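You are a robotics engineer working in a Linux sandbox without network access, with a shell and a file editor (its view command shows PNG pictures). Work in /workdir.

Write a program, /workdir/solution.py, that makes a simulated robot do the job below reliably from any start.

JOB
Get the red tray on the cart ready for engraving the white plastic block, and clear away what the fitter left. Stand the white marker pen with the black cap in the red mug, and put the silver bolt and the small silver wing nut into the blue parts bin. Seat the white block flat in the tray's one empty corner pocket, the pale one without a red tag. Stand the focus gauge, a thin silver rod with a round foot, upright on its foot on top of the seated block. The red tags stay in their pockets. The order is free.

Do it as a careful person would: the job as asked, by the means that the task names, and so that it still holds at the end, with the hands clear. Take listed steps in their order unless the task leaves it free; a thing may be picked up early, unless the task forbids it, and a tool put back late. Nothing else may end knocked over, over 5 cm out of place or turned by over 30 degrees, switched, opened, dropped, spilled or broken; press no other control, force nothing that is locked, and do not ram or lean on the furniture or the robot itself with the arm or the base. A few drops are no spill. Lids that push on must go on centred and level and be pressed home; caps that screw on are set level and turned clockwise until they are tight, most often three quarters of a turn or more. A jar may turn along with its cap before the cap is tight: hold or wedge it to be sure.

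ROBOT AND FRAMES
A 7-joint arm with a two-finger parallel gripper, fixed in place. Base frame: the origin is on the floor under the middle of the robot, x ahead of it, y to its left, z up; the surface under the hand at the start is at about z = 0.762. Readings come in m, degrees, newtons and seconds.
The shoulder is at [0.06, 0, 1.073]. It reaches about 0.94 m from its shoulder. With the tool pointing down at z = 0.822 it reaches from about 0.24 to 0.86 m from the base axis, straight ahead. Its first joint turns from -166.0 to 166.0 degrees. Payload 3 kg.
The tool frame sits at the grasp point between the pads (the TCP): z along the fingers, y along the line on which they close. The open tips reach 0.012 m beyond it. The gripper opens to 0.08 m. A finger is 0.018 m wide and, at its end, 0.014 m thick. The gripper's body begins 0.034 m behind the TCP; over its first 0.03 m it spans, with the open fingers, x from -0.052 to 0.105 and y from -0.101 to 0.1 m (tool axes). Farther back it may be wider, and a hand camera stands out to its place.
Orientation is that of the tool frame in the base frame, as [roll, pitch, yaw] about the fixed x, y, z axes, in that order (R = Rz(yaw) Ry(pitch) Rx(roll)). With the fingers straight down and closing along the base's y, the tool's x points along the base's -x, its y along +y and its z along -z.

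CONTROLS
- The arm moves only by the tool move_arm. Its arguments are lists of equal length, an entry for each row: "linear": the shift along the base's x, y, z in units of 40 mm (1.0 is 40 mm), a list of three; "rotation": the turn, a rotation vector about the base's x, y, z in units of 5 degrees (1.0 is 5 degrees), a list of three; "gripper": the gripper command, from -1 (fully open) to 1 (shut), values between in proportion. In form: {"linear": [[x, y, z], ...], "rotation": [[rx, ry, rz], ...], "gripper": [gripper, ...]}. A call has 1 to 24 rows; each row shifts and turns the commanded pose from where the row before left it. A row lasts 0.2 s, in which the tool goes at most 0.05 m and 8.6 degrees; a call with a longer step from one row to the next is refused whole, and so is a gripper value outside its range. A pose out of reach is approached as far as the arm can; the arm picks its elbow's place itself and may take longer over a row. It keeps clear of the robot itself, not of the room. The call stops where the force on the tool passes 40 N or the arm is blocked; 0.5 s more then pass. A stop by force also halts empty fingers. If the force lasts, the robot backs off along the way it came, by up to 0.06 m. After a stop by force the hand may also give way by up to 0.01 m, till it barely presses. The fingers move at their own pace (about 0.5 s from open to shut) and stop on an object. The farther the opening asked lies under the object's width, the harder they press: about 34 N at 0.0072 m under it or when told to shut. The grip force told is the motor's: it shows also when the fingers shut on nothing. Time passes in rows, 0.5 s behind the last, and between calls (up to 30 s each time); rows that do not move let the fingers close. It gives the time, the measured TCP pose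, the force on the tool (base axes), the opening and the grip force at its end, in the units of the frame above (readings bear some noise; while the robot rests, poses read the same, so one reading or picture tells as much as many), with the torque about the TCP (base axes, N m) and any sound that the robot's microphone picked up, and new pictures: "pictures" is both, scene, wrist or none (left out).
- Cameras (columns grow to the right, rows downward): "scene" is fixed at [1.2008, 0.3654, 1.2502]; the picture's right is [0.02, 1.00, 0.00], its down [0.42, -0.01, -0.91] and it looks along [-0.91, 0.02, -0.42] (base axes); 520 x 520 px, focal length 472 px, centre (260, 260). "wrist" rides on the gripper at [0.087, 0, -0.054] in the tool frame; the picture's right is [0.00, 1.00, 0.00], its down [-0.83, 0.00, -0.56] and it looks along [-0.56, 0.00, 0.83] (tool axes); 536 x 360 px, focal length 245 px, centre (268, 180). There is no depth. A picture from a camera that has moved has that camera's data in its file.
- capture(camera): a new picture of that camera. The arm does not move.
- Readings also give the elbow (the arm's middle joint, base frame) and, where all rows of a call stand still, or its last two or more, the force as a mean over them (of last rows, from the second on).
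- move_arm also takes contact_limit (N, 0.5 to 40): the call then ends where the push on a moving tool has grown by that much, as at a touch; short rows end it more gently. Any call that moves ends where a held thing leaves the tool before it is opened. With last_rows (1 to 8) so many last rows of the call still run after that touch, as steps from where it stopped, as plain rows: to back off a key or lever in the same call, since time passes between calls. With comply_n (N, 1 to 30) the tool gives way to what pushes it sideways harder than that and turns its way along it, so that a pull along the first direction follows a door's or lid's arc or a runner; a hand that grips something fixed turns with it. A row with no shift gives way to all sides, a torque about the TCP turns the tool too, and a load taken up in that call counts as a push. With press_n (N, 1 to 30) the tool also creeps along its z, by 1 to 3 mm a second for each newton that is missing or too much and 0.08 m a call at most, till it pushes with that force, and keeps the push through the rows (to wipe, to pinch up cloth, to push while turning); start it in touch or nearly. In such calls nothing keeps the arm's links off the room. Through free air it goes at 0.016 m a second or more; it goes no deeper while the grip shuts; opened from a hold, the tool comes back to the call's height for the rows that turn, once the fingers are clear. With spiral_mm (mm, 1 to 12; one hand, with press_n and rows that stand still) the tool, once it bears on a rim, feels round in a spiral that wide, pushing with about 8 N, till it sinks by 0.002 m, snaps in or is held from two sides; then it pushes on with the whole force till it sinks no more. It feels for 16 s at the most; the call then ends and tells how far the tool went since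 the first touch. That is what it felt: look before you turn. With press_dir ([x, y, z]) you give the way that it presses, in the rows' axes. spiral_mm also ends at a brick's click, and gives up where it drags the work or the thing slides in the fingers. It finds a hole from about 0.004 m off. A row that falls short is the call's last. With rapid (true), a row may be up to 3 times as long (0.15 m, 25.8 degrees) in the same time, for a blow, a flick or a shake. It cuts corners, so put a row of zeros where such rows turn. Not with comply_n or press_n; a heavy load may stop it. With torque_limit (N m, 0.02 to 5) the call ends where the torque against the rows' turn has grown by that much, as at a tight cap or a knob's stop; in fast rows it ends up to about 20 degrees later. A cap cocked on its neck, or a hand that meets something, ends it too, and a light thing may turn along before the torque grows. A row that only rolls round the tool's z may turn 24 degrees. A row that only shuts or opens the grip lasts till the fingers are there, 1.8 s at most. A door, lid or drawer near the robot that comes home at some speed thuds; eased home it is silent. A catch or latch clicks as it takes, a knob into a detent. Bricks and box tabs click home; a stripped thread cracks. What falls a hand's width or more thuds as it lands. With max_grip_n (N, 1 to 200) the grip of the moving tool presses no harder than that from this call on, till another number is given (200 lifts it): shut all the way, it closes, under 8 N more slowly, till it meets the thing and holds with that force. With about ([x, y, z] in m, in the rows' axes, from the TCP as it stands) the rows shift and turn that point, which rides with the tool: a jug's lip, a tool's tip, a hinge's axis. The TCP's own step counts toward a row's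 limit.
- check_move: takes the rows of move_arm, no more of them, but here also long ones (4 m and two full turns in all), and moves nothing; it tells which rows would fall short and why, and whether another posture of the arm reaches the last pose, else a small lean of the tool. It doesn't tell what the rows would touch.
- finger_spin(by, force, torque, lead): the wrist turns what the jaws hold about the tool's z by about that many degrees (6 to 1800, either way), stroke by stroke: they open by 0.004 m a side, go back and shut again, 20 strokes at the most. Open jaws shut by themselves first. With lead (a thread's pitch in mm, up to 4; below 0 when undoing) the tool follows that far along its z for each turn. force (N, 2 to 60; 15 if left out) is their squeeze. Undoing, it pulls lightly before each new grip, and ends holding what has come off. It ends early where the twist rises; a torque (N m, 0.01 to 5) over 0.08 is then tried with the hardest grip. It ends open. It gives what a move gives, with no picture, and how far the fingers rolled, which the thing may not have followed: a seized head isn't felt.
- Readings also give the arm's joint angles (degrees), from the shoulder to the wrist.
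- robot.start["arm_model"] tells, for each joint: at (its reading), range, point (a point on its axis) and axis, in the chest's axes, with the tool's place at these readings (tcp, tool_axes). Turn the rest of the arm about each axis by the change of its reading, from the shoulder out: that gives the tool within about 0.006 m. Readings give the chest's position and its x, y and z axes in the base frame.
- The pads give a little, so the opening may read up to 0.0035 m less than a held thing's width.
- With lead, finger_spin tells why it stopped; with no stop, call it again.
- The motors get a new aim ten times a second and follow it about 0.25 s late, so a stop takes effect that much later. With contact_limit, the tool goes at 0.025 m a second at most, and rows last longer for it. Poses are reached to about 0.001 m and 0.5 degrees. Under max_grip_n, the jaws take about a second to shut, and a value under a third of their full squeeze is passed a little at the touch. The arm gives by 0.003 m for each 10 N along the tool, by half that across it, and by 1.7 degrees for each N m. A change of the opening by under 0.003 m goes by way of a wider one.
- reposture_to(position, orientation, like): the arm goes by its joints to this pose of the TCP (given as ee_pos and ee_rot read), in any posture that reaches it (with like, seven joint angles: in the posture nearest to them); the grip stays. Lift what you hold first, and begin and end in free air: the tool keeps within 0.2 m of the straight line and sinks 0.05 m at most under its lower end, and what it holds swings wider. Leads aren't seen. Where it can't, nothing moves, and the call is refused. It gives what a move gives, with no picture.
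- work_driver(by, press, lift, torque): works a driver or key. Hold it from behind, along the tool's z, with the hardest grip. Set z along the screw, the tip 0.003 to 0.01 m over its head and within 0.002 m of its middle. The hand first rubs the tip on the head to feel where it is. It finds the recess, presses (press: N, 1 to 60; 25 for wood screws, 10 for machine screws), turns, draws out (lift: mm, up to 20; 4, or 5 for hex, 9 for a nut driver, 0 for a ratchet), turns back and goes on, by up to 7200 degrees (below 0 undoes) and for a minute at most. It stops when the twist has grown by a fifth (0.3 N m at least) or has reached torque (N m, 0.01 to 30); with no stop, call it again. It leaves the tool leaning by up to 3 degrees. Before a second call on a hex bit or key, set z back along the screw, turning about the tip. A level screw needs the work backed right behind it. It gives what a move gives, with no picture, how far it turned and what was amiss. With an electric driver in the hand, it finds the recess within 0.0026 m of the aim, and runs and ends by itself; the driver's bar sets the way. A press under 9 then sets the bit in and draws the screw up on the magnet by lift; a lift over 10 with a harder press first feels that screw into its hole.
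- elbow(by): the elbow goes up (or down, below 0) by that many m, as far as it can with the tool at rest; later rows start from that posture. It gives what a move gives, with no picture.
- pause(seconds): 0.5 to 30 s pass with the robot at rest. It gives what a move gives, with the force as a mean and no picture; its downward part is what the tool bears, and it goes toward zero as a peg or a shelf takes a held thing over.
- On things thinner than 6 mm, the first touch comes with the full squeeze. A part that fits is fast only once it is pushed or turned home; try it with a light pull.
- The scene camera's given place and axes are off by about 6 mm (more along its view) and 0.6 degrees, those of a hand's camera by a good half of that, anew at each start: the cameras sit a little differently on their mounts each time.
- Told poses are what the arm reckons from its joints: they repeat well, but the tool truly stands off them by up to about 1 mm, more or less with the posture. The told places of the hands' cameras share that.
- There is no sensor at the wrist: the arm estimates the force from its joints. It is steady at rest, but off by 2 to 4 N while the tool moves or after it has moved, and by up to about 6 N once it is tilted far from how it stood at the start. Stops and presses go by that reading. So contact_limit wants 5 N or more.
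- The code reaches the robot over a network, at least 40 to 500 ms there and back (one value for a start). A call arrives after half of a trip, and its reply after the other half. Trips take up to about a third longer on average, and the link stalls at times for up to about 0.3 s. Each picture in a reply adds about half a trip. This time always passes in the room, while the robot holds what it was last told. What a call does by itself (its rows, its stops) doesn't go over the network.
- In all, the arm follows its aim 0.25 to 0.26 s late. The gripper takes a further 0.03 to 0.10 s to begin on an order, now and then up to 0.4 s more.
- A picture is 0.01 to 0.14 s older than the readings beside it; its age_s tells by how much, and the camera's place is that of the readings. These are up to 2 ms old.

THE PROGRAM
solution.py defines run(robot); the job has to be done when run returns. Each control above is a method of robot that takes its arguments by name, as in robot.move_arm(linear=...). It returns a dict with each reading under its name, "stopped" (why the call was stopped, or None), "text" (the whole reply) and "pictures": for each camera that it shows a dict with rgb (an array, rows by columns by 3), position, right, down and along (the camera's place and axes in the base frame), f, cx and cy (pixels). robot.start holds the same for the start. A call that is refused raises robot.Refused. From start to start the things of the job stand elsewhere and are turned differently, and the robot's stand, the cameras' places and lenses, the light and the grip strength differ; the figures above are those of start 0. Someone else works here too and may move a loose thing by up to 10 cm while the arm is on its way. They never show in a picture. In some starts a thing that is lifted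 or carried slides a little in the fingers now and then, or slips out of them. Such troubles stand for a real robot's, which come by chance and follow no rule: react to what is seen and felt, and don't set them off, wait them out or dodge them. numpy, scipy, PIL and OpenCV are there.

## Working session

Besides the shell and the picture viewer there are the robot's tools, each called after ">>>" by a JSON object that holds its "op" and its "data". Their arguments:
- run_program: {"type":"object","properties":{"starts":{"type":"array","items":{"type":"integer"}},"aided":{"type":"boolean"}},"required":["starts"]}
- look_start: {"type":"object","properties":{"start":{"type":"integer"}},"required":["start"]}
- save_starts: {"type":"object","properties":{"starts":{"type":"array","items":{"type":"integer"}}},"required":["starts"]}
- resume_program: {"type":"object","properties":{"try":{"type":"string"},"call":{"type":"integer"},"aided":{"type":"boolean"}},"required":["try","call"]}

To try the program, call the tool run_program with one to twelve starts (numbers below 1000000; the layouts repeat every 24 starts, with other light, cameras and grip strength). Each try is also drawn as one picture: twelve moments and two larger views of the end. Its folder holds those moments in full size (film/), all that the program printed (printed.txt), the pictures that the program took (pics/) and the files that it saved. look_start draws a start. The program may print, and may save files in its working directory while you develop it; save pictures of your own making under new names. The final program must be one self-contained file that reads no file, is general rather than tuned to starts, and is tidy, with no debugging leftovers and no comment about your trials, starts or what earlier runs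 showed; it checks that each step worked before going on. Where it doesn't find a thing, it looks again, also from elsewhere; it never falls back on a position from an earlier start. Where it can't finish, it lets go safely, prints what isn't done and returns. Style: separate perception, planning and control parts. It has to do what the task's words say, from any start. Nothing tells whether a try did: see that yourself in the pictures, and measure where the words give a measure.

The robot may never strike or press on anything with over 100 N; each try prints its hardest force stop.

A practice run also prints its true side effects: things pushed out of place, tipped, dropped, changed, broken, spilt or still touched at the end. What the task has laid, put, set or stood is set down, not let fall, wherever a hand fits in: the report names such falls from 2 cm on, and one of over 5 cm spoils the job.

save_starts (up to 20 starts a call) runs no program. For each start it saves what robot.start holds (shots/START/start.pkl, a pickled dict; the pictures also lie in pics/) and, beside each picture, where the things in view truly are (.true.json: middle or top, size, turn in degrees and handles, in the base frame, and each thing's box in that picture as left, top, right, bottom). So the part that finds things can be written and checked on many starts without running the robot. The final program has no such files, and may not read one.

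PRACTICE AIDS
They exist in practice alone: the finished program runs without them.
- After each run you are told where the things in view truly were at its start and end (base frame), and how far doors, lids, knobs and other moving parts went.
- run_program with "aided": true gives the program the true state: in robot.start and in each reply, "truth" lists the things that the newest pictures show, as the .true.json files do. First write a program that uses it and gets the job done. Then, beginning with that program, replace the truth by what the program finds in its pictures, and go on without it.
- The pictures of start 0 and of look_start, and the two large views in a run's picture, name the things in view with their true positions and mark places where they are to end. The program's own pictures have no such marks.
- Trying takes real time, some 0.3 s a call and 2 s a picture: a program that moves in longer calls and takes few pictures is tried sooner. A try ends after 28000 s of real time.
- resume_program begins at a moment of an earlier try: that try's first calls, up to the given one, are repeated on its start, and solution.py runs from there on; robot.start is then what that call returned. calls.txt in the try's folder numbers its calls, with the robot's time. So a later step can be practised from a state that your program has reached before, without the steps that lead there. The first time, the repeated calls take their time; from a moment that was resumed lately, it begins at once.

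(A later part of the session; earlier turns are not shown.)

View /workdir/dev/scene0.png

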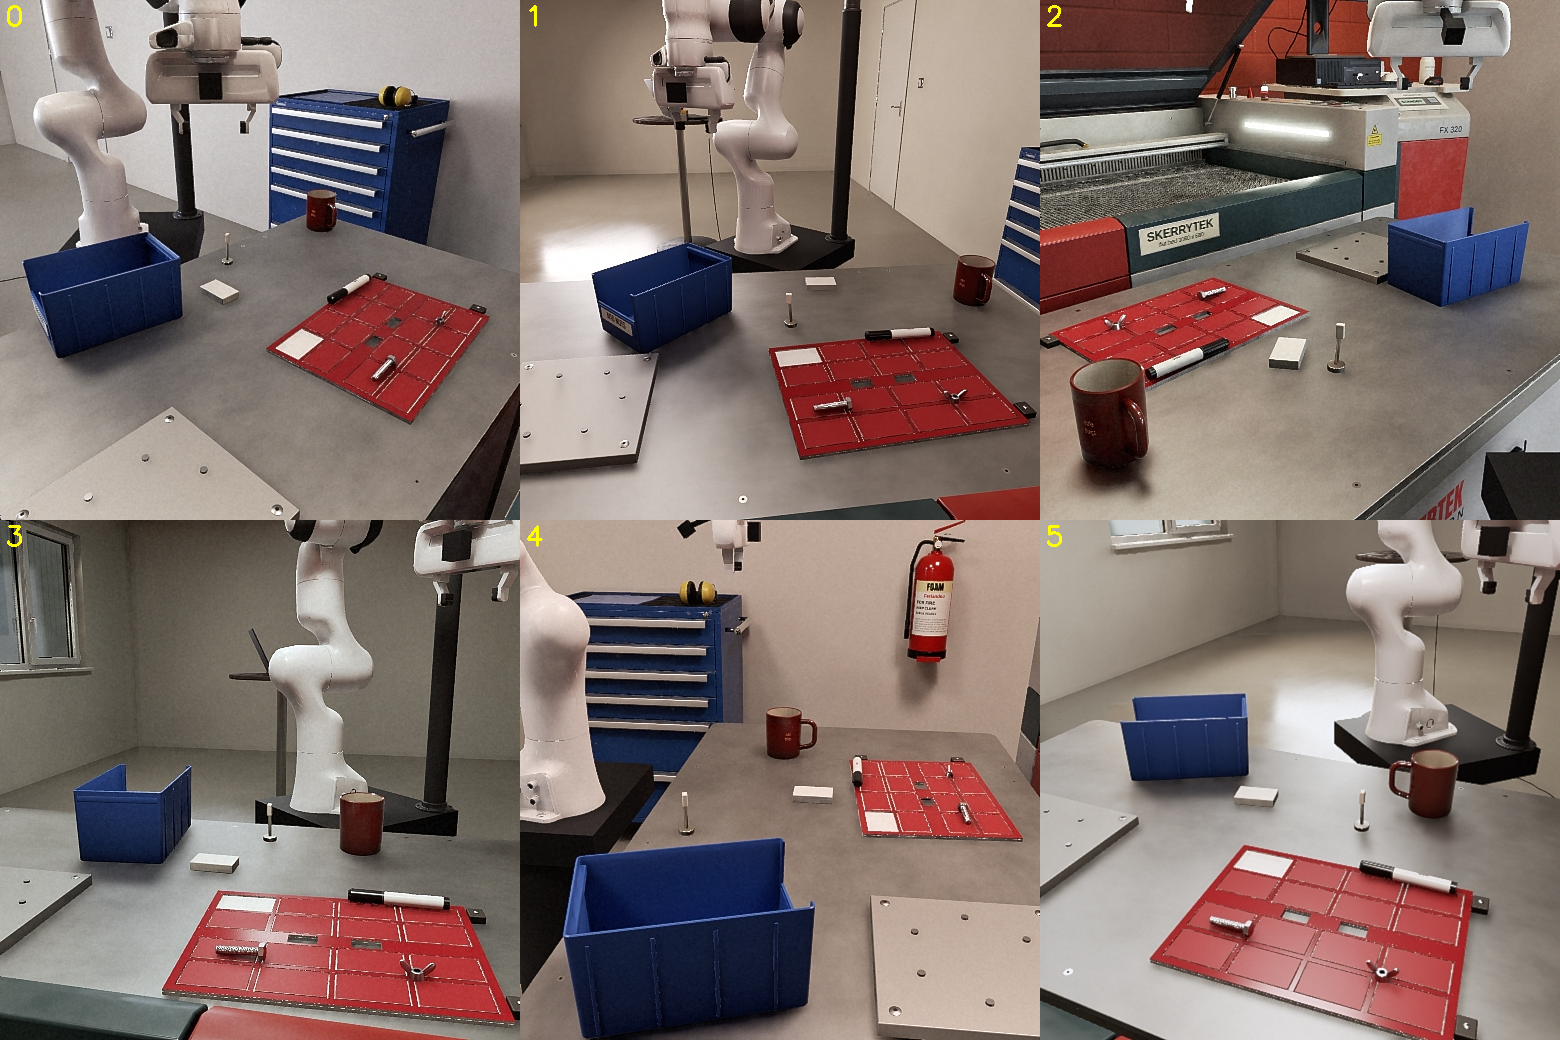

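View /workdir/dev/scene1.png

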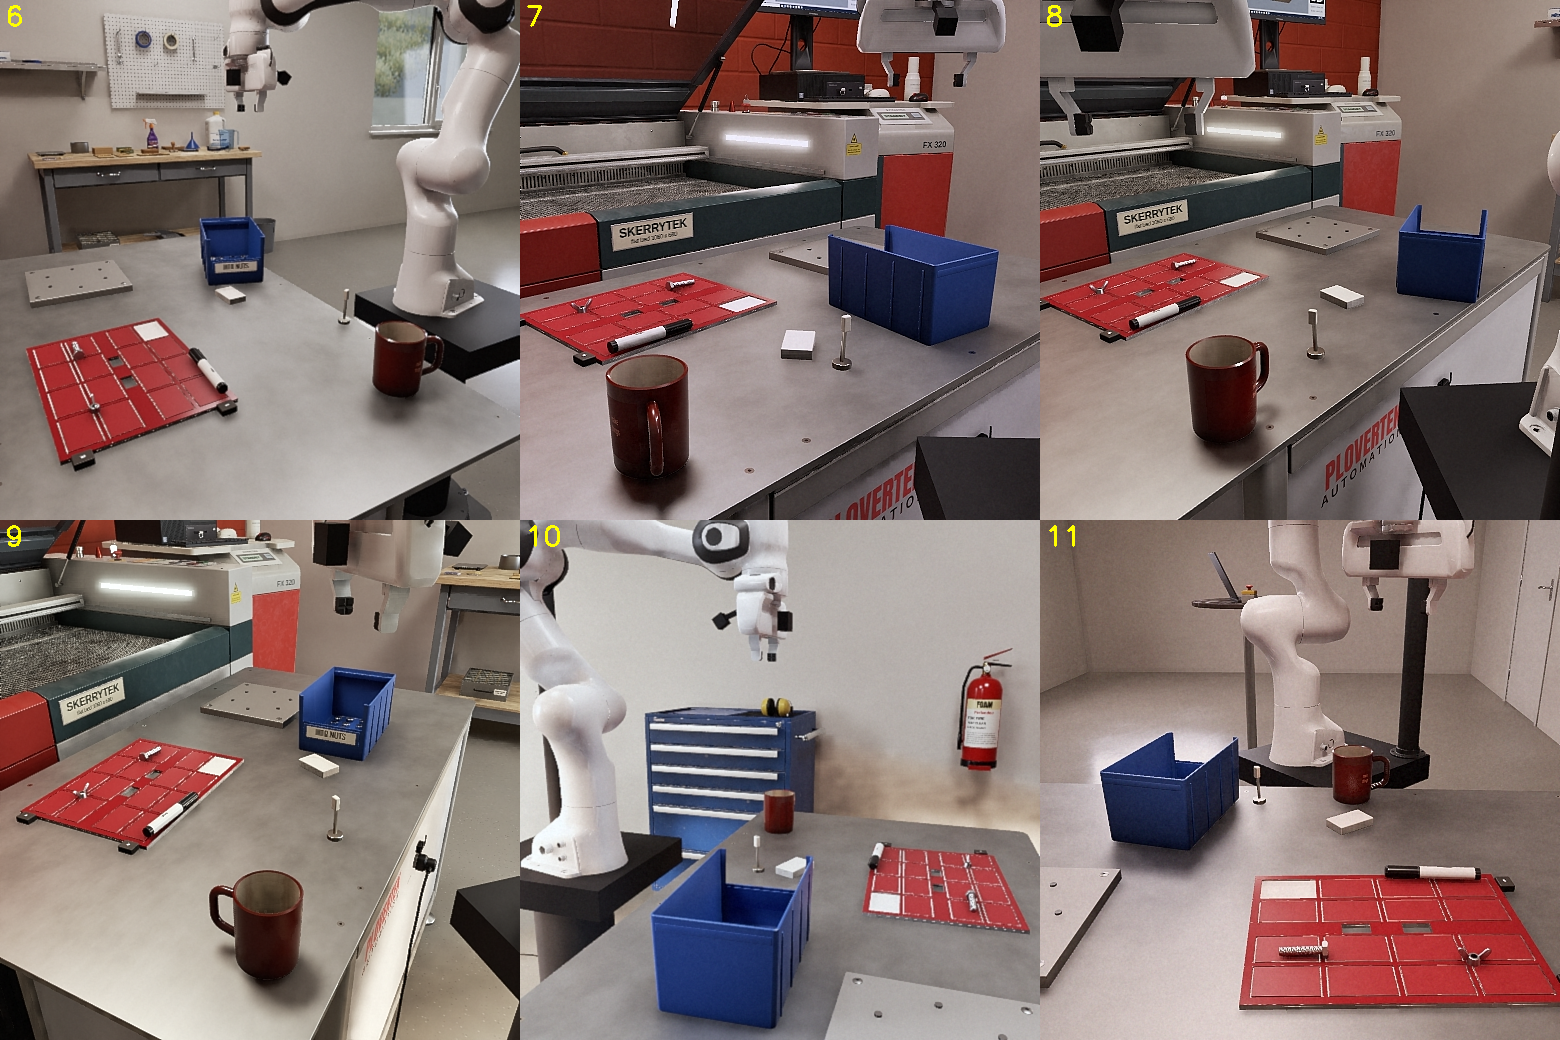

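View /workdir/dev/scene2.png

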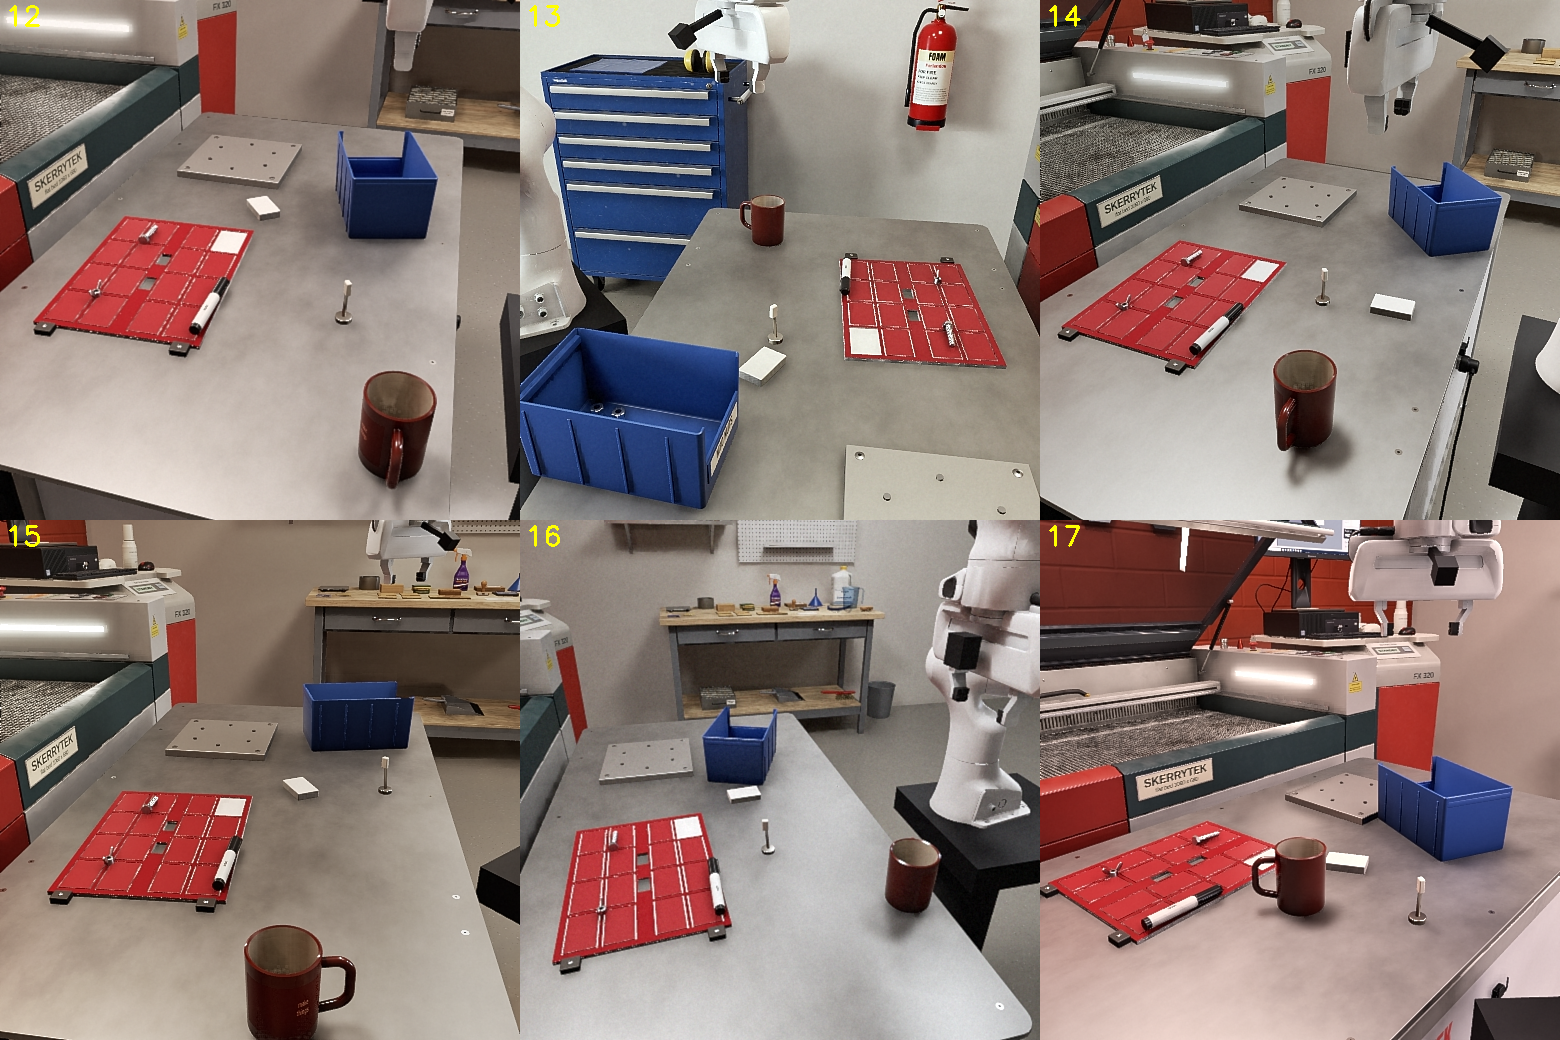

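View /workdir/dev/scene3.png

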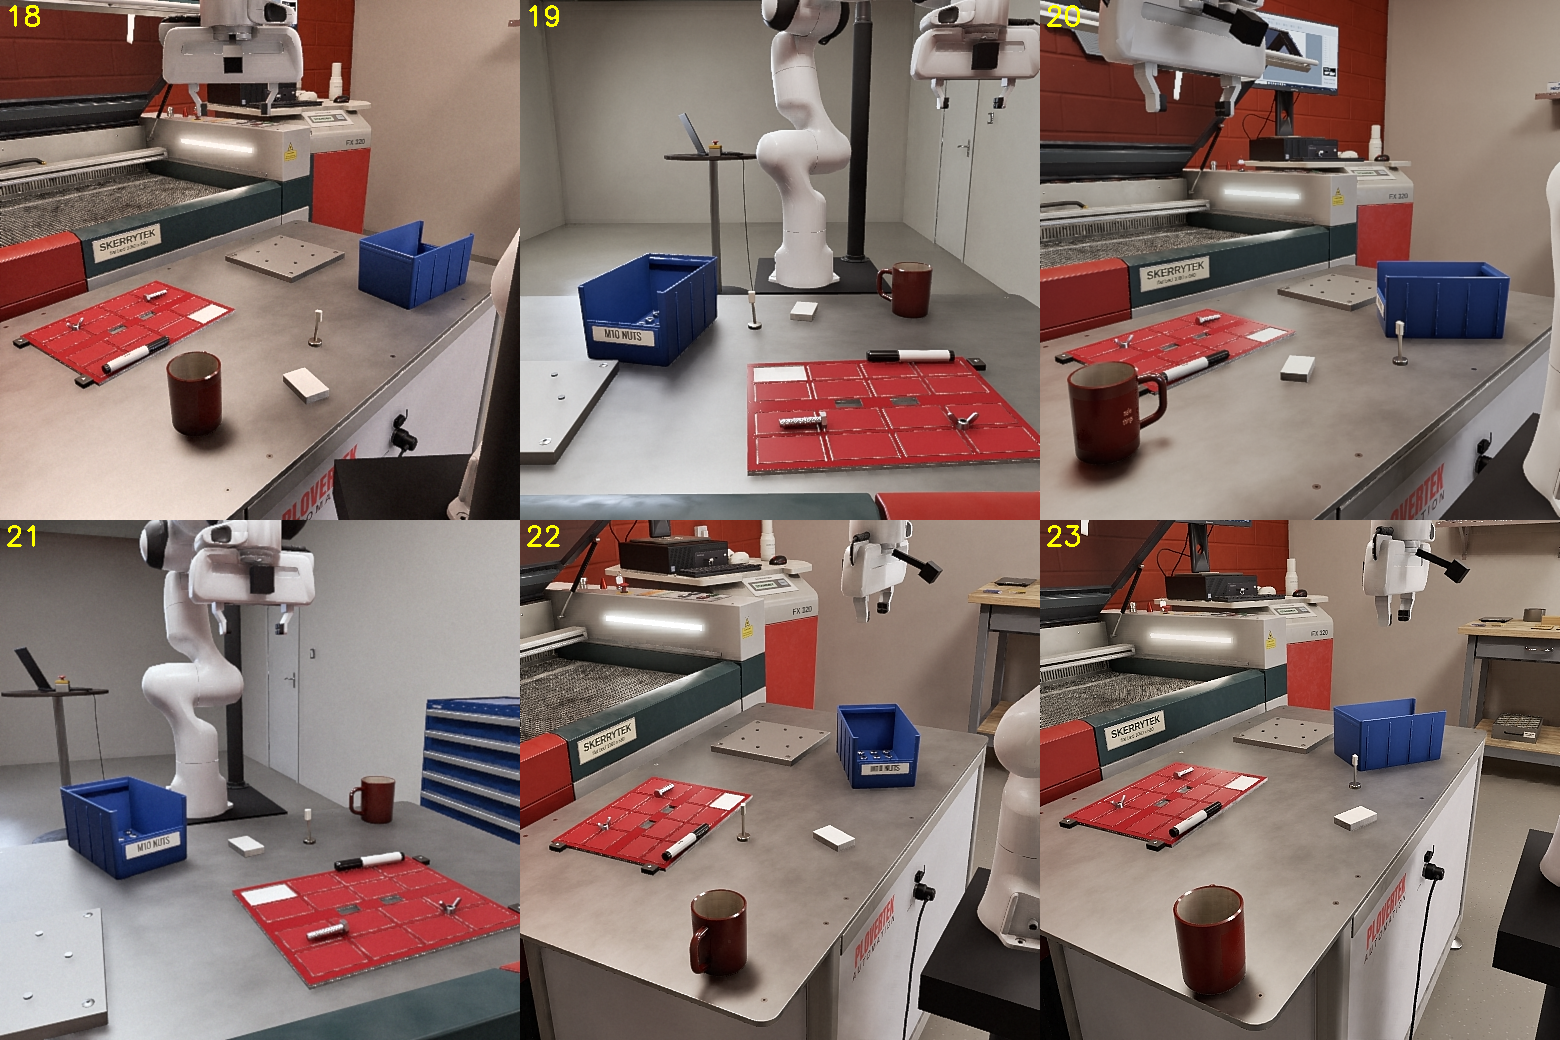

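```bash
cd /workdir; cat > dev/explore1.py <<'E'
import numpy as np, pickle
from scipy.spatial.transform import Rotation as Rot
def pose(r): return np.array(r['ee_pos']), Rot.from_euler('xyz', r['ee_rot'], degrees=True).as_matrix()
def down(yaw, pitch=0):
    return Rot.from_euler('z',yaw,degrees=True).as_matrix()@np.diag([-1.,1,-1])@Rot.from_euler('y',pitch,degrees=True).as_matrix()
class A:
    def __init__(s,robot): s.robot=robot; s.r=robot.start; s.log=[]
    def go(s,p,R,g=-1,pictures=None,**k):
        p0,R0=pose(s.r)
        d=np.array(p)-p0; w=Rot.from_matrix(R@R0.T).as_rotvec(degrees=True)
        n=int(max(1,np.ceil(np.linalg.norm(d)/0.04),np.ceil(np.linalg.norm(w)/8)))
        left=n
        while left:
            m=min(24,left); left-=m
            kw=dict(k)
            if pictures and not left: kw['pictures']=pictures
            s.r=s.robot.move_arm(linear=[list(d/n/0.04)]*m,rotation=[list(w/n/5)]*m,gripper=[g]*m,**kw)
        p1,R1=pose(s.r)
        print('go',np.round(p,4),'err',np.round((p1-p)*1000,1),np.round(Rot.from_matrix(R1@R.T).as_rotvec(degrees=True),2),s.r['stopped'],s.r['joint angles'],s.r['force'])
        if pictures: s.log.append(s.r)
    def look(s,t,yaw,pitch,dist,g=-1,pictures='wrist'):
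        R=down(yaw,pitch)
        cam=np.array(t)-dist*(R@np.array([-0.5635,0,0.826]))
        s.go(cam-R@np.array([0.087,0,-0.054]),R,g,pictures=pictures)
def run(robot):
    a=A(robot)
    T={t['name']:t for t in robot.start['truth']}
    print(robot.start.keys())
    c=lambda n: np.array(T[n].get('centre',T[n].get('top')))
    a.look([0.38,0.36,0.762],45,34,0.5,pictures='both')
    print(a.r['text'])
    print(robot.check_move(linear=[[15,0,0]],rotation=[[0,0,0]],gripper=[-1]))
    print(robot.check_move(linear=[[1,0,0]],rotation=[[0,0,0]],gripper=[-1]))
    a.look(c('parts bin'),33,34,0.3)
    a.look(c('parts bin'),33-60,0,0.3)
    a.look(c('red tray corner pocket'),48,0,0.3)
    a.look(c('red tray corner pocket'),48,0,0.15)
    a.look(c('bolt'),45,0,0.14)
    a.look(c('bolt'),-45,0,0.14,pictures='both')
    a.look(c('wing nut'),-45,0,0.14)
    a.look(c('wing nut'),45,0,0.14,pictures='both')
    a.look(c('marker pen'),45,0,0.16)
    a.look(c('marker pen')+[0,0,.1],45,0,0.2,pictures=None)
    a.look(c('red mug'),90,20,0.22)
    a.look(c('focus gauge')+[0,0,.1],90,0,0.16,pictures=None)
    a.look(c('focus gauge'),90,0,0.16)
    a.look(c('focus gauge'),135,0,0.16)
    a.look(c('white plastic block'),133,0,0.2)
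    a.go([0.62,0.36,1.0],down(90),pictures='both')
    a.go([0.62,0.36,1.0],down(0),g=1,pictures='both')
    pickle.dump(a.log,open('log.pkl','wb'))
E
cp dev/explore1.py solution.py
```

```text
(no output)
```

>>> {"op": "run_program", "data": {"starts": [0], "aided": true}}

```text
start 0: the program ran to its end; ended at 43 s after 20 calls; force stops 0; side effects: none; picture: runs/003_start0/film.png
truly, at the start (base frame, m): marker pen middle [0.367, 0.562, 0.778], turned -45.0 degrees; red mug middle [0.016, 0.56, 0.811], turned 24.0 degrees; bolt middle [0.621, 0.566, 0.778], turned -45.0 degrees; parts bin middle [0.446, 0.1, 0.824], turned 33.0 degrees; wing nut middle [0.486, 0.705, 0.779], turned -45.0 degrees; white plastic block middle [0.361, 0.298, 0.769], turned 43.0 degrees; red tray corner pocket top [0.54, 0.445, 0.766], turned -42.0 degrees; focus gauge middle [0.213, 0.308, 0.798], turned -21.0 degrees; nut middle [0.455, 0.17, 0.77], turned 171.0 degrees; nut middle [0.431, 0.153, 0.77], turned 132.0 degrees; nut middle [0.405, 0.135, 0.77], turned 143.0 degrees; nut middle [0.421, 0.111, 0.77], turned 138.0 degrees; nut middle [0.382, 0.118, 0.77], turned 154.0 degrees; red tag blank middle [0.478, 0.499, 0.768], turned -42.0 degrees; nut middle [0.395, 0.092, 0.77], turned 171.0 degrees; red tag blank middle [0.576, 0.486, 0.768], turned -42.0 degrees
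truly, at the end (base frame, m): marker pen middle [0.367, 0.562, 0.778], turned -45.0 degrees; red mug middle [0.016, 0.56, 0.811], turned 24.0 degrees; bolt middle [0.621, 0.566, 0.778], turned -45.0 degrees; parts bin middle [0.446, 0.1, 0.824], turned 33.0 degrees; wing nut middle [0.486, 0.705, 0.779], turned -45.0 degrees; white plastic block middle [0.361, 0.298, 0.769], turned 43.0 degrees; red tray corner pocket top [0.54, 0.445, 0.766], turned -42.0 degrees; focus gauge middle [0.213, 0.308, 0.798], turned -21.0 degrees; red tag blank middle [0.576, 0.486, 0.768], turned -42.0 degrees; red tag blank middle [0.627, 0.544, 0.768], turned -42.0 degrees; red tag blank middle [0.478, 0.499, 0.768], turned -42.0 degrees; red tag blank middle [0.515, 0.541, 0.768], turned -42.0 degrees; red tag blank middle [0.664, 0.585, 0.768], turned -42.0 degrees; red tag blank middle [0.566, 0.598, 0.768], turned -42.0 degrees; red tray middle [0.509, 0.597, 0.765], turned -42.0 degrees; red tag blank middle [0.602, 0.639, 0.768], turned -42.0 degrees
 'size': [0.074, 0.046, 0.003], 'yaw': -42.0, 'tilt': 0, 'foot_top_z': [0.766, 0.769]}, {'name': 'red tag blank', 'centre': [0.576, 0.486, 0.768], 'size': [0.074, 0.046, 0.003], 'yaw': -42.0, 'tilt': 0, 'foot_top_z': [0.766, 0.769]}], 'pictures': {}}
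go [0.4798 0.122  1.0305] err [ 0.1 -0.9 -0.3] [ 0.39  0.01 -0.02] None [25.7, 4.1, -6.3, 117.7, -6.9, 91.3, -11.9] [0.8, -1.3, -0.4]
go [0.3729 0.1372 1.0178] err [ 0.8  0.5 -0.1] [ 0.05  0.31 -0.4 ] None [23.1, -33.2, 0.5, 159.0, 0.6, 54.5, 50.6] [-0.7, -0.6, 1.2]
go [0.4851 0.384  0.9598] err [-0.7 -0.1  0.4] [-0.  -0.   0.5] None [36.1, 11.9, 6.2, 120.6, -1.8, 47.5, -5.2] [0.2, -2.7, 0.3]
go [0.5417 0.4468 0.8359] err [-0.9  0.2 -0.8] [-0.13 -0.15 -0.2 ] None [39.5, 36.6, 3.8, 102.5, -3.6, 41.1, -2.6] [-1.4, -0.6, -0.3]
go [0.6267 0.5717 0.8396] err [ 0.3 -0.5 -0.5] [ 0.    0.14 -0.1 ] None [44.0, 73.5, 3.4, 34.2, -3.3, 72.5, 1.1] [0.1, -1.2, 0.3]
go [0.6267 0.5603 0.8396] err [1.1 0.5 0.8] [ 0.07 -0.21  0.  ] None [48.1, 67.5, -7.6, 45.3, 7.5, 67.4, 87.3] [-0.8, -0.9, -1.1]
go [0.4917 0.6993 0.8406] err [ 46.6 -49.2  -0.9] [-0.07 -0.07  0.1 ] None [55.5, 78.0, -6.7, 26.0, 6.7, 76.2, 97.4] [0.2, -0.7, 0.3]
go [0.4917 0.7107 0.8406] err [ 41.7 -57.7  -1. ] [ 1.00e-02 -1.10e-01 -8.23e+01] None [55.3, 78.5, -4.9, 25.0, 4.9, 76.7, 90.5] [-0.7, -1.8, -0.3]
go [0.3648 0.5598 0.8562] err [0.  0.3 0.5] [ 0.14 -0.42 -0.  ] None [48.8, 32.2, 13.4, 107.6, -11.3, 41.2, 23.8] [0.1, -0.1, -0.1]
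go [0.3488 0.5438 0.9892] err [ 0.3 -1.  -0.5] [ 0.    0.28 -0.2 ] None [46.1, 16.9, 17.0, 109.5, -5.7, 54.5, 20.9] [0.3, -0.8, -0.4]
go [0.016  0.5689 0.9437] err [-1.   0.6  0.1] [-0.1   0.09  0.17] None [65.3, 27.3, 32.7, 102.7, -12.1, 74.7, 12.7] [-0.4, -1.7, -0.4]
go [0.213  0.3048 0.9762] err [ 0.6 -1.2 -0.5] [ 0.2 -0.  -0.3] None [50.2, -30.0, 14.2, 162.9, 9.9, 46.5, -34.0] [0.2, -0.7, -0.5]
go [0.213  0.3048 0.8762] err [0.  1.2 0.4] [-0.2 -0.1  0.2] None [48.1, -11.5, 17.5, 166.5, 7.8, 24.9, -32.0] [-0.2, -2.1, 1.0]
go [0.2152 0.3058 0.8762] err [ 0.7 -0.1 -0.4] [-0.28 -0.    0.2 ] None [53.8, -10.8, 10.4, 166.3, 4.4, 24.7, -75.2] [0.1, -0.9, -0.4]
go [0.3785 0.2792 0.8802] err [ 0.1 -0.3  0.2] [0.15 0.14 0.  ] None [42.1, 0.2, -0.9, 152.1, 0.4, 27.8, -92.2] [-1.0, -0.9, -0.1]
go [0.62 0.36 1.  ] err [-0.2  0.3  0.3] [-0.1 -0.1 -0.3] None [40.3, 24.2, -8.7, 96.0, 3.9, 60.1, -59.3] [0.3, -0.5, 0.0]
go [0.62 0.36 1.  ] err [-0.1  0.   0.3] [-0.  -0.2 -0.4] None [49.5, 25.1, -19.5, 96.1, 9.2, 60.2, 27.5] [-1.2, -1.3, -0.1]
```

```bash
cd /workdir; ls -R runs/003_start0 | head -70; cut -c1-600 runs/003_start0/printed.txt | head -30; cat runs/003_start0/calls.txt | cut -c1-150 | head -5
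```

```text
runs/003_start0:
calls.txt
film
film.png
log.pkl
pics
printed.txt
solution.py

runs/003_start0/film:
00_0s.png
01_2s.png
02_8s.png
03_15s.png
04_18s.png
05_21s.png
06_21s.png
07_28s.png
08_34s.png
09_39s.png
10_42s.png
11_43s.png

runs/003_start0/pics:
000_scene.json
000_scene.png
000_wrist.json
000_wrist.png
001_scene.json
001_scene.png
001_wrist.json
001_wrist.png
004_wrist.json
004_wrist.png
005_wrist.json
005_wrist.png
007_wrist.json
007_wrist.png
008_wrist.json
008_wrist.png
009_wrist.json
009_wrist.png
011_scene.json
011_scene.png
011_wrist.json
011_wrist.png
012_wrist.json
012_wrist.png
013_scene.json
013_scene.png
013_wrist.json
013_wrist.png
014_wrist.json
014_wrist.png
016_wrist.json
016_wrist.png
019_wrist.json
019_wrist.png
020_wrist.json
020_wrist.png
022_wrist.json
022_wrist.png
023_scene.json
023_scene.png
023_wrist.json
023_wrist.png
024_scene.json
024_scene.png
024_wrist.json
024_wrist.png
dict_keys(['stopped', 'text', 'clock', 'ee_pos', 'ee_rot', 'force', 'moment', 'opening', 'grasp_force', 'joint angles', 'elbow', 'chest position', 'chest axes', 'truth', 'pictures', 'arm_model'])
go [0.4078 0.3878 1.1685] err [0.4 0.2 0.3] [-0.06 -0.06  0.06] None [42.7, 17.5, 5.8, 79.0, 0.4, 117.6, 3.9] [-0.2, -1.7, 1.5]
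clock: 2.2
ee_pos: [0.4082, 0.388, 1.1688]
ee_rot: [-179.9, -34.0, -135.0]
force: [-0.2, -1.7, 1.5]
moment: [0.27, 0.09, -0.18]
opening: 0.08
grasp_force: 0.2
joint angles: [42.7, 17.5, 5.8, 79.0, 0.4, 117.6, 3.9]
elbow: [0.181, 0.1239, 1.3499]
joints allow a turn about the tool's z of: [120.0, -220.0]
chest position: [-0.0001, -0.0, 1.0729]
chest axes: [[1.0, 0.0, 0.0001], [0.0, 1.0, 0.0001], [-0.0001, -0.0001, 1.0]]
{'stopped': None, 'text': 'would fall short: row 1 (row 1: the arm is stretched; short by 0.485 m and 0.0 degrees; no clear posture reaches the last pose from here)', 'would fall short': 'row 1 (row 1: the arm is stretched; short by 0.485 m and 0.0 degrees; no clear posture reaches the last pose from here)', 'truth': [{'name': 'marker pen', 'centre': [0.367, 0.562, 0.778], 'size': [0.135, 0.02, 0.018], 'yaw': -45.0, 'tilt': 0, 'foot_top_z': [0.769, 0.787]}, {'name': 'red mug', 'centre': [0.016, 0.56, 0.811], 'size': [0.115, 0.076, 0.097], 'yaw': 24.0, 'tilt': 0, 'foot_top_z': [0.762, 0.859], '
{'stopped': None, 'text': 'every row is in reach', 'every row is in reach': '', 'truth': [{'name': 'marker pen', 'centre': [0.367, 0.562, 0.778], 'size': [0.135, 0.02, 0.018], 'yaw': -45.0, 'tilt': 0, 'foot_top_z': [0.769, 0.787]}, {'name': 'red mug', 'centre': [0.016, 0.56, 0.811], 'size': [0.115, 0.076, 0.097], 'yaw': 24.0, 'tilt': 0, 'foot_top_z': [0.762, 0.859], 'handles': [[0.063, 0.58, 0.817]]}, {'name': 'bolt', 'centre': [0.621, 0.566, 0.778], 'size': [0.058, 0.02, 0.017], 'yaw': -45.0, 'tilt': 0, 'foot_top_z': [0.769, 0.787]}, {'name': 'parts bin', 'centre': [0.446, 0.1, 0.824], 'size'
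go [0.4798 0.122  1.0305] err [ 0.1 -0.9 -0.3] [ 0.39  0.01 -0.02] None [25.7, 4.1, -6.3, 117.7, -6.9, 91.3, -11.9] [0.8, -1.3, -0.4]
go [0.3729 0.1372 1.0178] err [ 0.8  0.5 -0.1] [ 0.05  0.31 -0.4 ] None [23.1, -33.2, 0.5, 159.0, 0.6, 54.5, 50.6] [-0.7, -0.6, 1.2]
go [0.4851 0.384  0.9598] err [-0.7 -0.1  0.4] [-0.  -0.   0.5] None [36.1, 11.9, 6.2, 120.6, -1.8, 47.5, -5.2] [0.2, -2.7, 0.3]
go [0.5417 0.4468 0.8359] err [-0.9  0.2 -0.8] [-0.13 -0.15 -0.2 ] None [39.5, 36.6, 3.8, 102.5, -3.6, 41.1, -2.6] [-1.4, -0.6, -0.3]
go [0.6267 0.5717 0.8396] err [ 0.3 -0.5 -0.5] [ 0.    0.14 -0.1 ] None [44.0, 73.5, 3.4, 34.2, -3.3, 72.5, 1.1] [0.1, -1.2, 0.3]
go [0.6267 0.5603 0.8396] err [1.1 0.5 0.8] [ 0.07 -0.21  0.  ] None [48.1, 67.5, -7.6, 45.3, 7.5, 67.4, 87.3] [-0.8, -0.9, -1.1]
go [0.4917 0.6993 0.8406] err [ 46.6 -49.2  -0.9] [-0.07 -0.07  0.1 ] None [55.5, 78.0, -6.7, 26.0, 6.7, 76.2, 97.4] [0.2, -0.7, 0.3]
go [0.4917 0.7107 0.8406] err [ 41.7 -57.7  -1. ] [ 1.00e-02 -1.10e-01 -8.23e+01] None [55.3, 78.5, -4.9, 25.0, 4.9, 76.7, 90.5] [-0.7, -1.8, -0.3]
go [0.3648 0.5598 0.8562] err [0.  0.3 0.5] [ 0.14 -0.42 -0.  ] None [48.8, 32.2, 13.4, 107.6, -11.3, 41.2, 23.8] [0.1, -0.1, -0.1]
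go [0.3488 0.5438 0.9892] err [ 0.3 -1.  -0.5] [ 0.    0.28 -0.2 ] None [46.1, 16.9, 17.0, 109.5, -5.7, 54.5, 20.9] [0.3, -0.8, -0.4]
go [0.016  0.5689 0.9437] err [-1.   0.6  0.1] [-0.1   0.09  0.17] None [65.3, 27.3, 32.7, 102.7, -12.1, 74.7, 12.7] [-0.4, -1.7, -0.4]
go [0.213  0.3048 0.9762] err [ 0.6 -1.2 -0.5] [ 0.2 -0.  -0.3] None [50.2, -30.0, 14.2, 162.9, 9.9, 46.5, -34.0] [0.2, -0.7, -0.5]
go [0.213  0.3048 0.8762] err [0.  1.2 0.4] [-0.2 -0.1  0.2] None [48.1, -11.5, 17.5, 166.5, 7.8, 24.9, -32.0] [-0.2, -2.1, 1.0]
go [0.2152 0.3058 0.8762] err [ 0.7 -0.1 -0.4] [-0.28 -0.    0.2 ] None [53.8, -10.8, 10.4, 166.3, 4.4, 24.7, -75.2] [0.1, -0.9, -0.4]
1 2.2 s move_arm
2 2.7 s check_move
3 2.9 s check_move
4 5.2 s move_arm
5 7.9 s move_arm
```

```bash
cd /workdir; cat > dev/m.py <<'E'
import sys, numpy as np, cv2
def mont(ims, cols, path, labels=None):
    h=max(i.shape[0] for i in ims); w=max(i.shape[1] for i in ims)
    rows=(len(ims)+cols-1)//cols
    out=np.zeros((rows*h,cols*w,3),np.uint8)
    for k,i in enumerate(ims):
        if i.ndim==2: i=np.dstack([i]*3)
        i=np.ascontiguousarray(i.astype(np.uint8))
        if labels: cv2.putText(i,str(labels[k]),(3,14),0,0.5,(255,255,0),1)
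        out[k//cols*h:k//cols*h+i.shape[0],k%cols*w:k%cols*w+i.shape[1]]=i
    cv2.imwrite(path,out[...,::-1])
if __name__=='__main__':
    fs=sys.argv[3:]
    mont([cv2.imread(f)[...,::-1] for f in fs],int(sys.argv[2]),sys.argv[1],[f.split('/')[-1] for f in fs])
E
P=runs/003_start0/pics; python3 dev/m.py dev/a.png 3 $P/{001,004,005,007,008,009,011,012,014,016,019,020}_wrist.png;  python3 dev/m.py dev/b.png 2 $P/{023,024}_scene.png
```

```text
(no output)
```

View /workdir/dev/a.png

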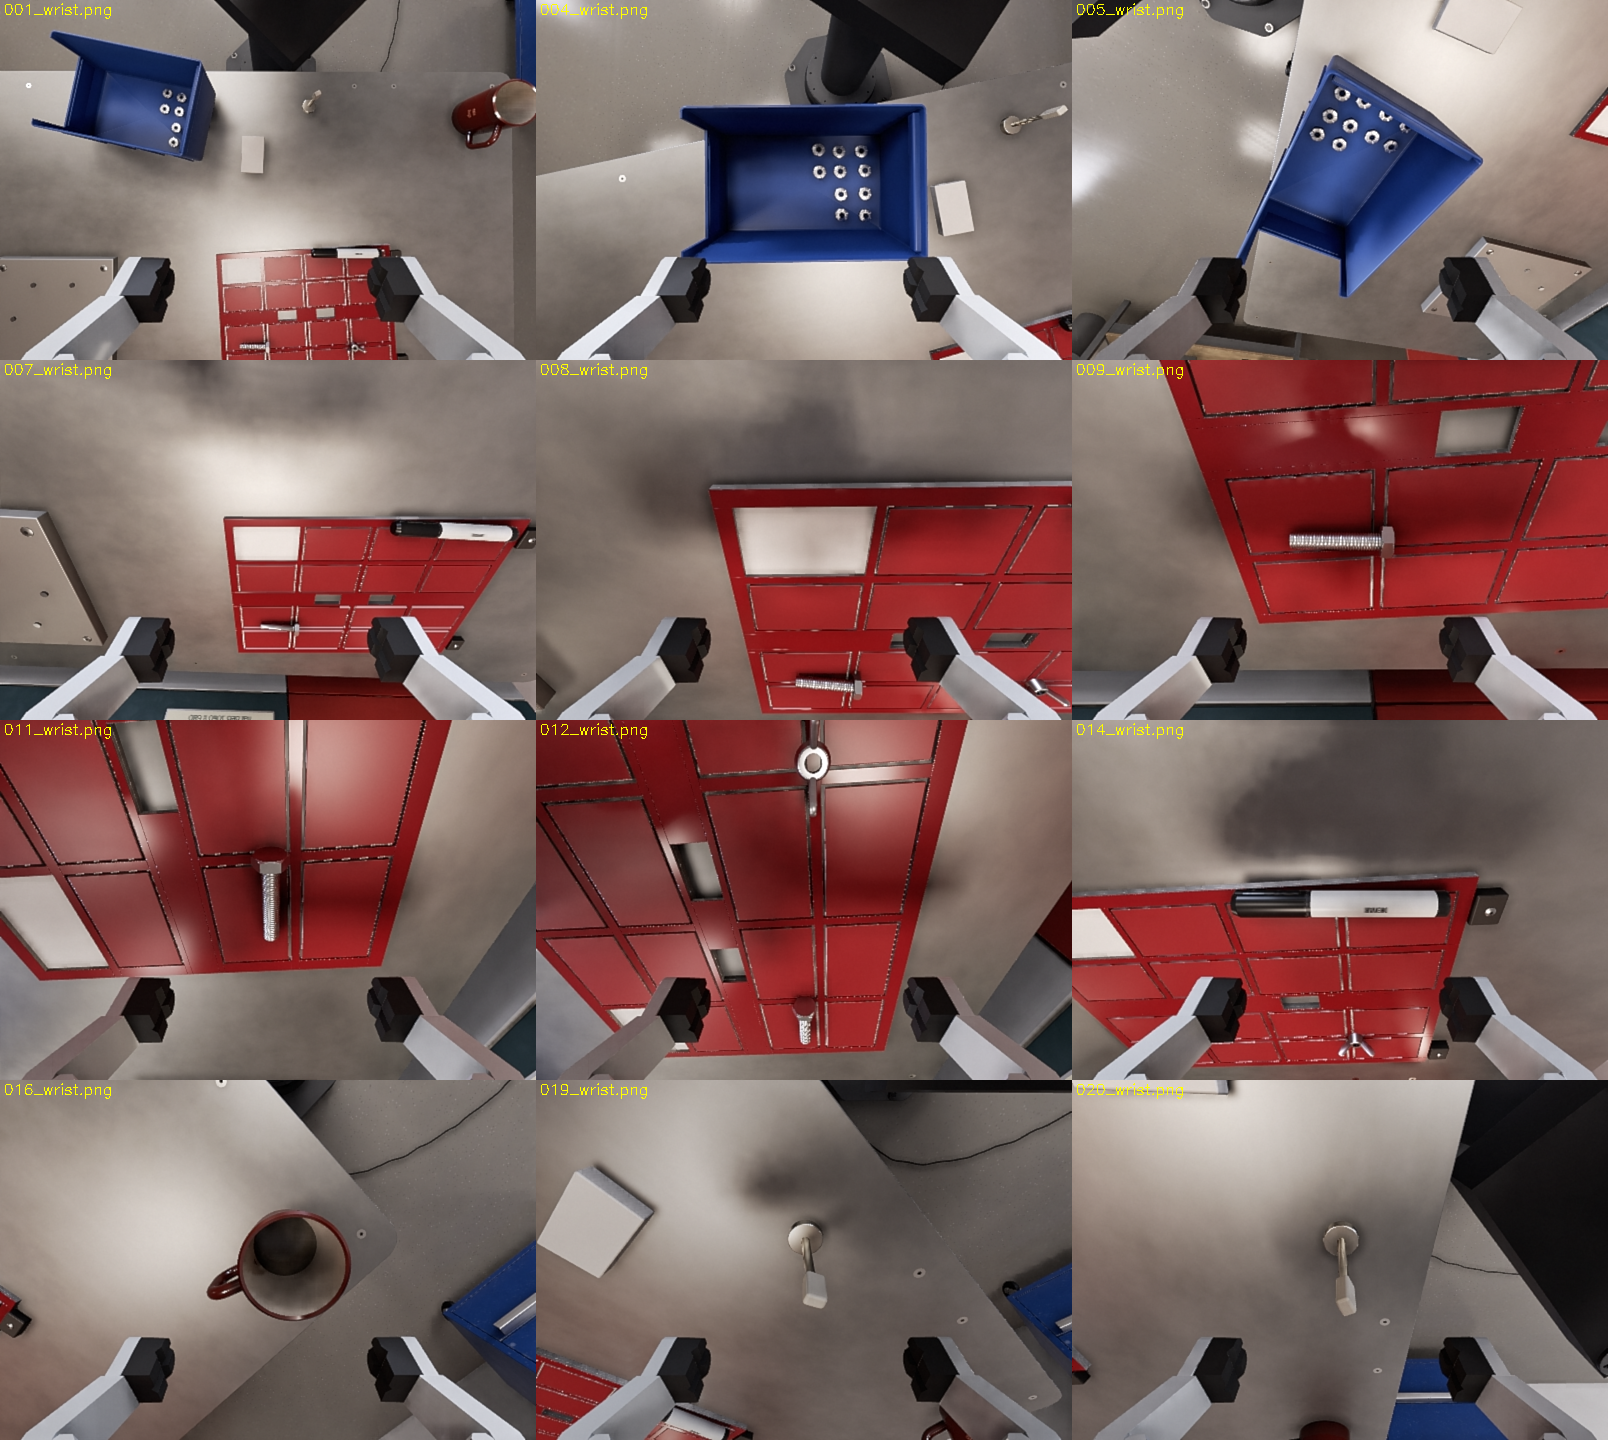

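View /workdir/dev/b.png

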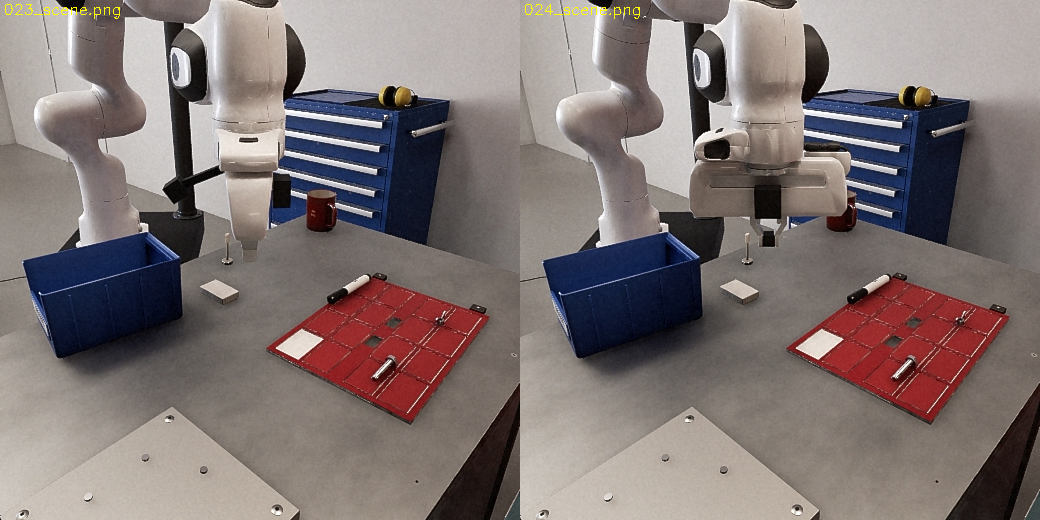

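```bash
cd /workdir; cat > dev/t.py <<'E'
import cv2, numpy as np, sys
sys.path.insert(0,'dev')
from m import mont
P='runs/003_start0/pics/'
def c(f,x,y,w,h,s): return cv2.resize(cv2.imread(P+f)[y:y+h,x:x+w,::-1],None,fx=s,fy=s,interpolation=cv2.INTER_CUBIC)
mont([c('019_wrist.png',210,125,120,120,4),c('020_wrist.png',210,125,120,120,4),c('023_scene.png',150,110,160,160,3),c('012_wrist.png',220,0,120,120,4),c('009_wrist.png',210,120,120,120,4),c('008_wrist.png',190,110,160,160,3)],3,'dev/a.png')
E
python3 dev/t.py
```

```text
(no output)
```

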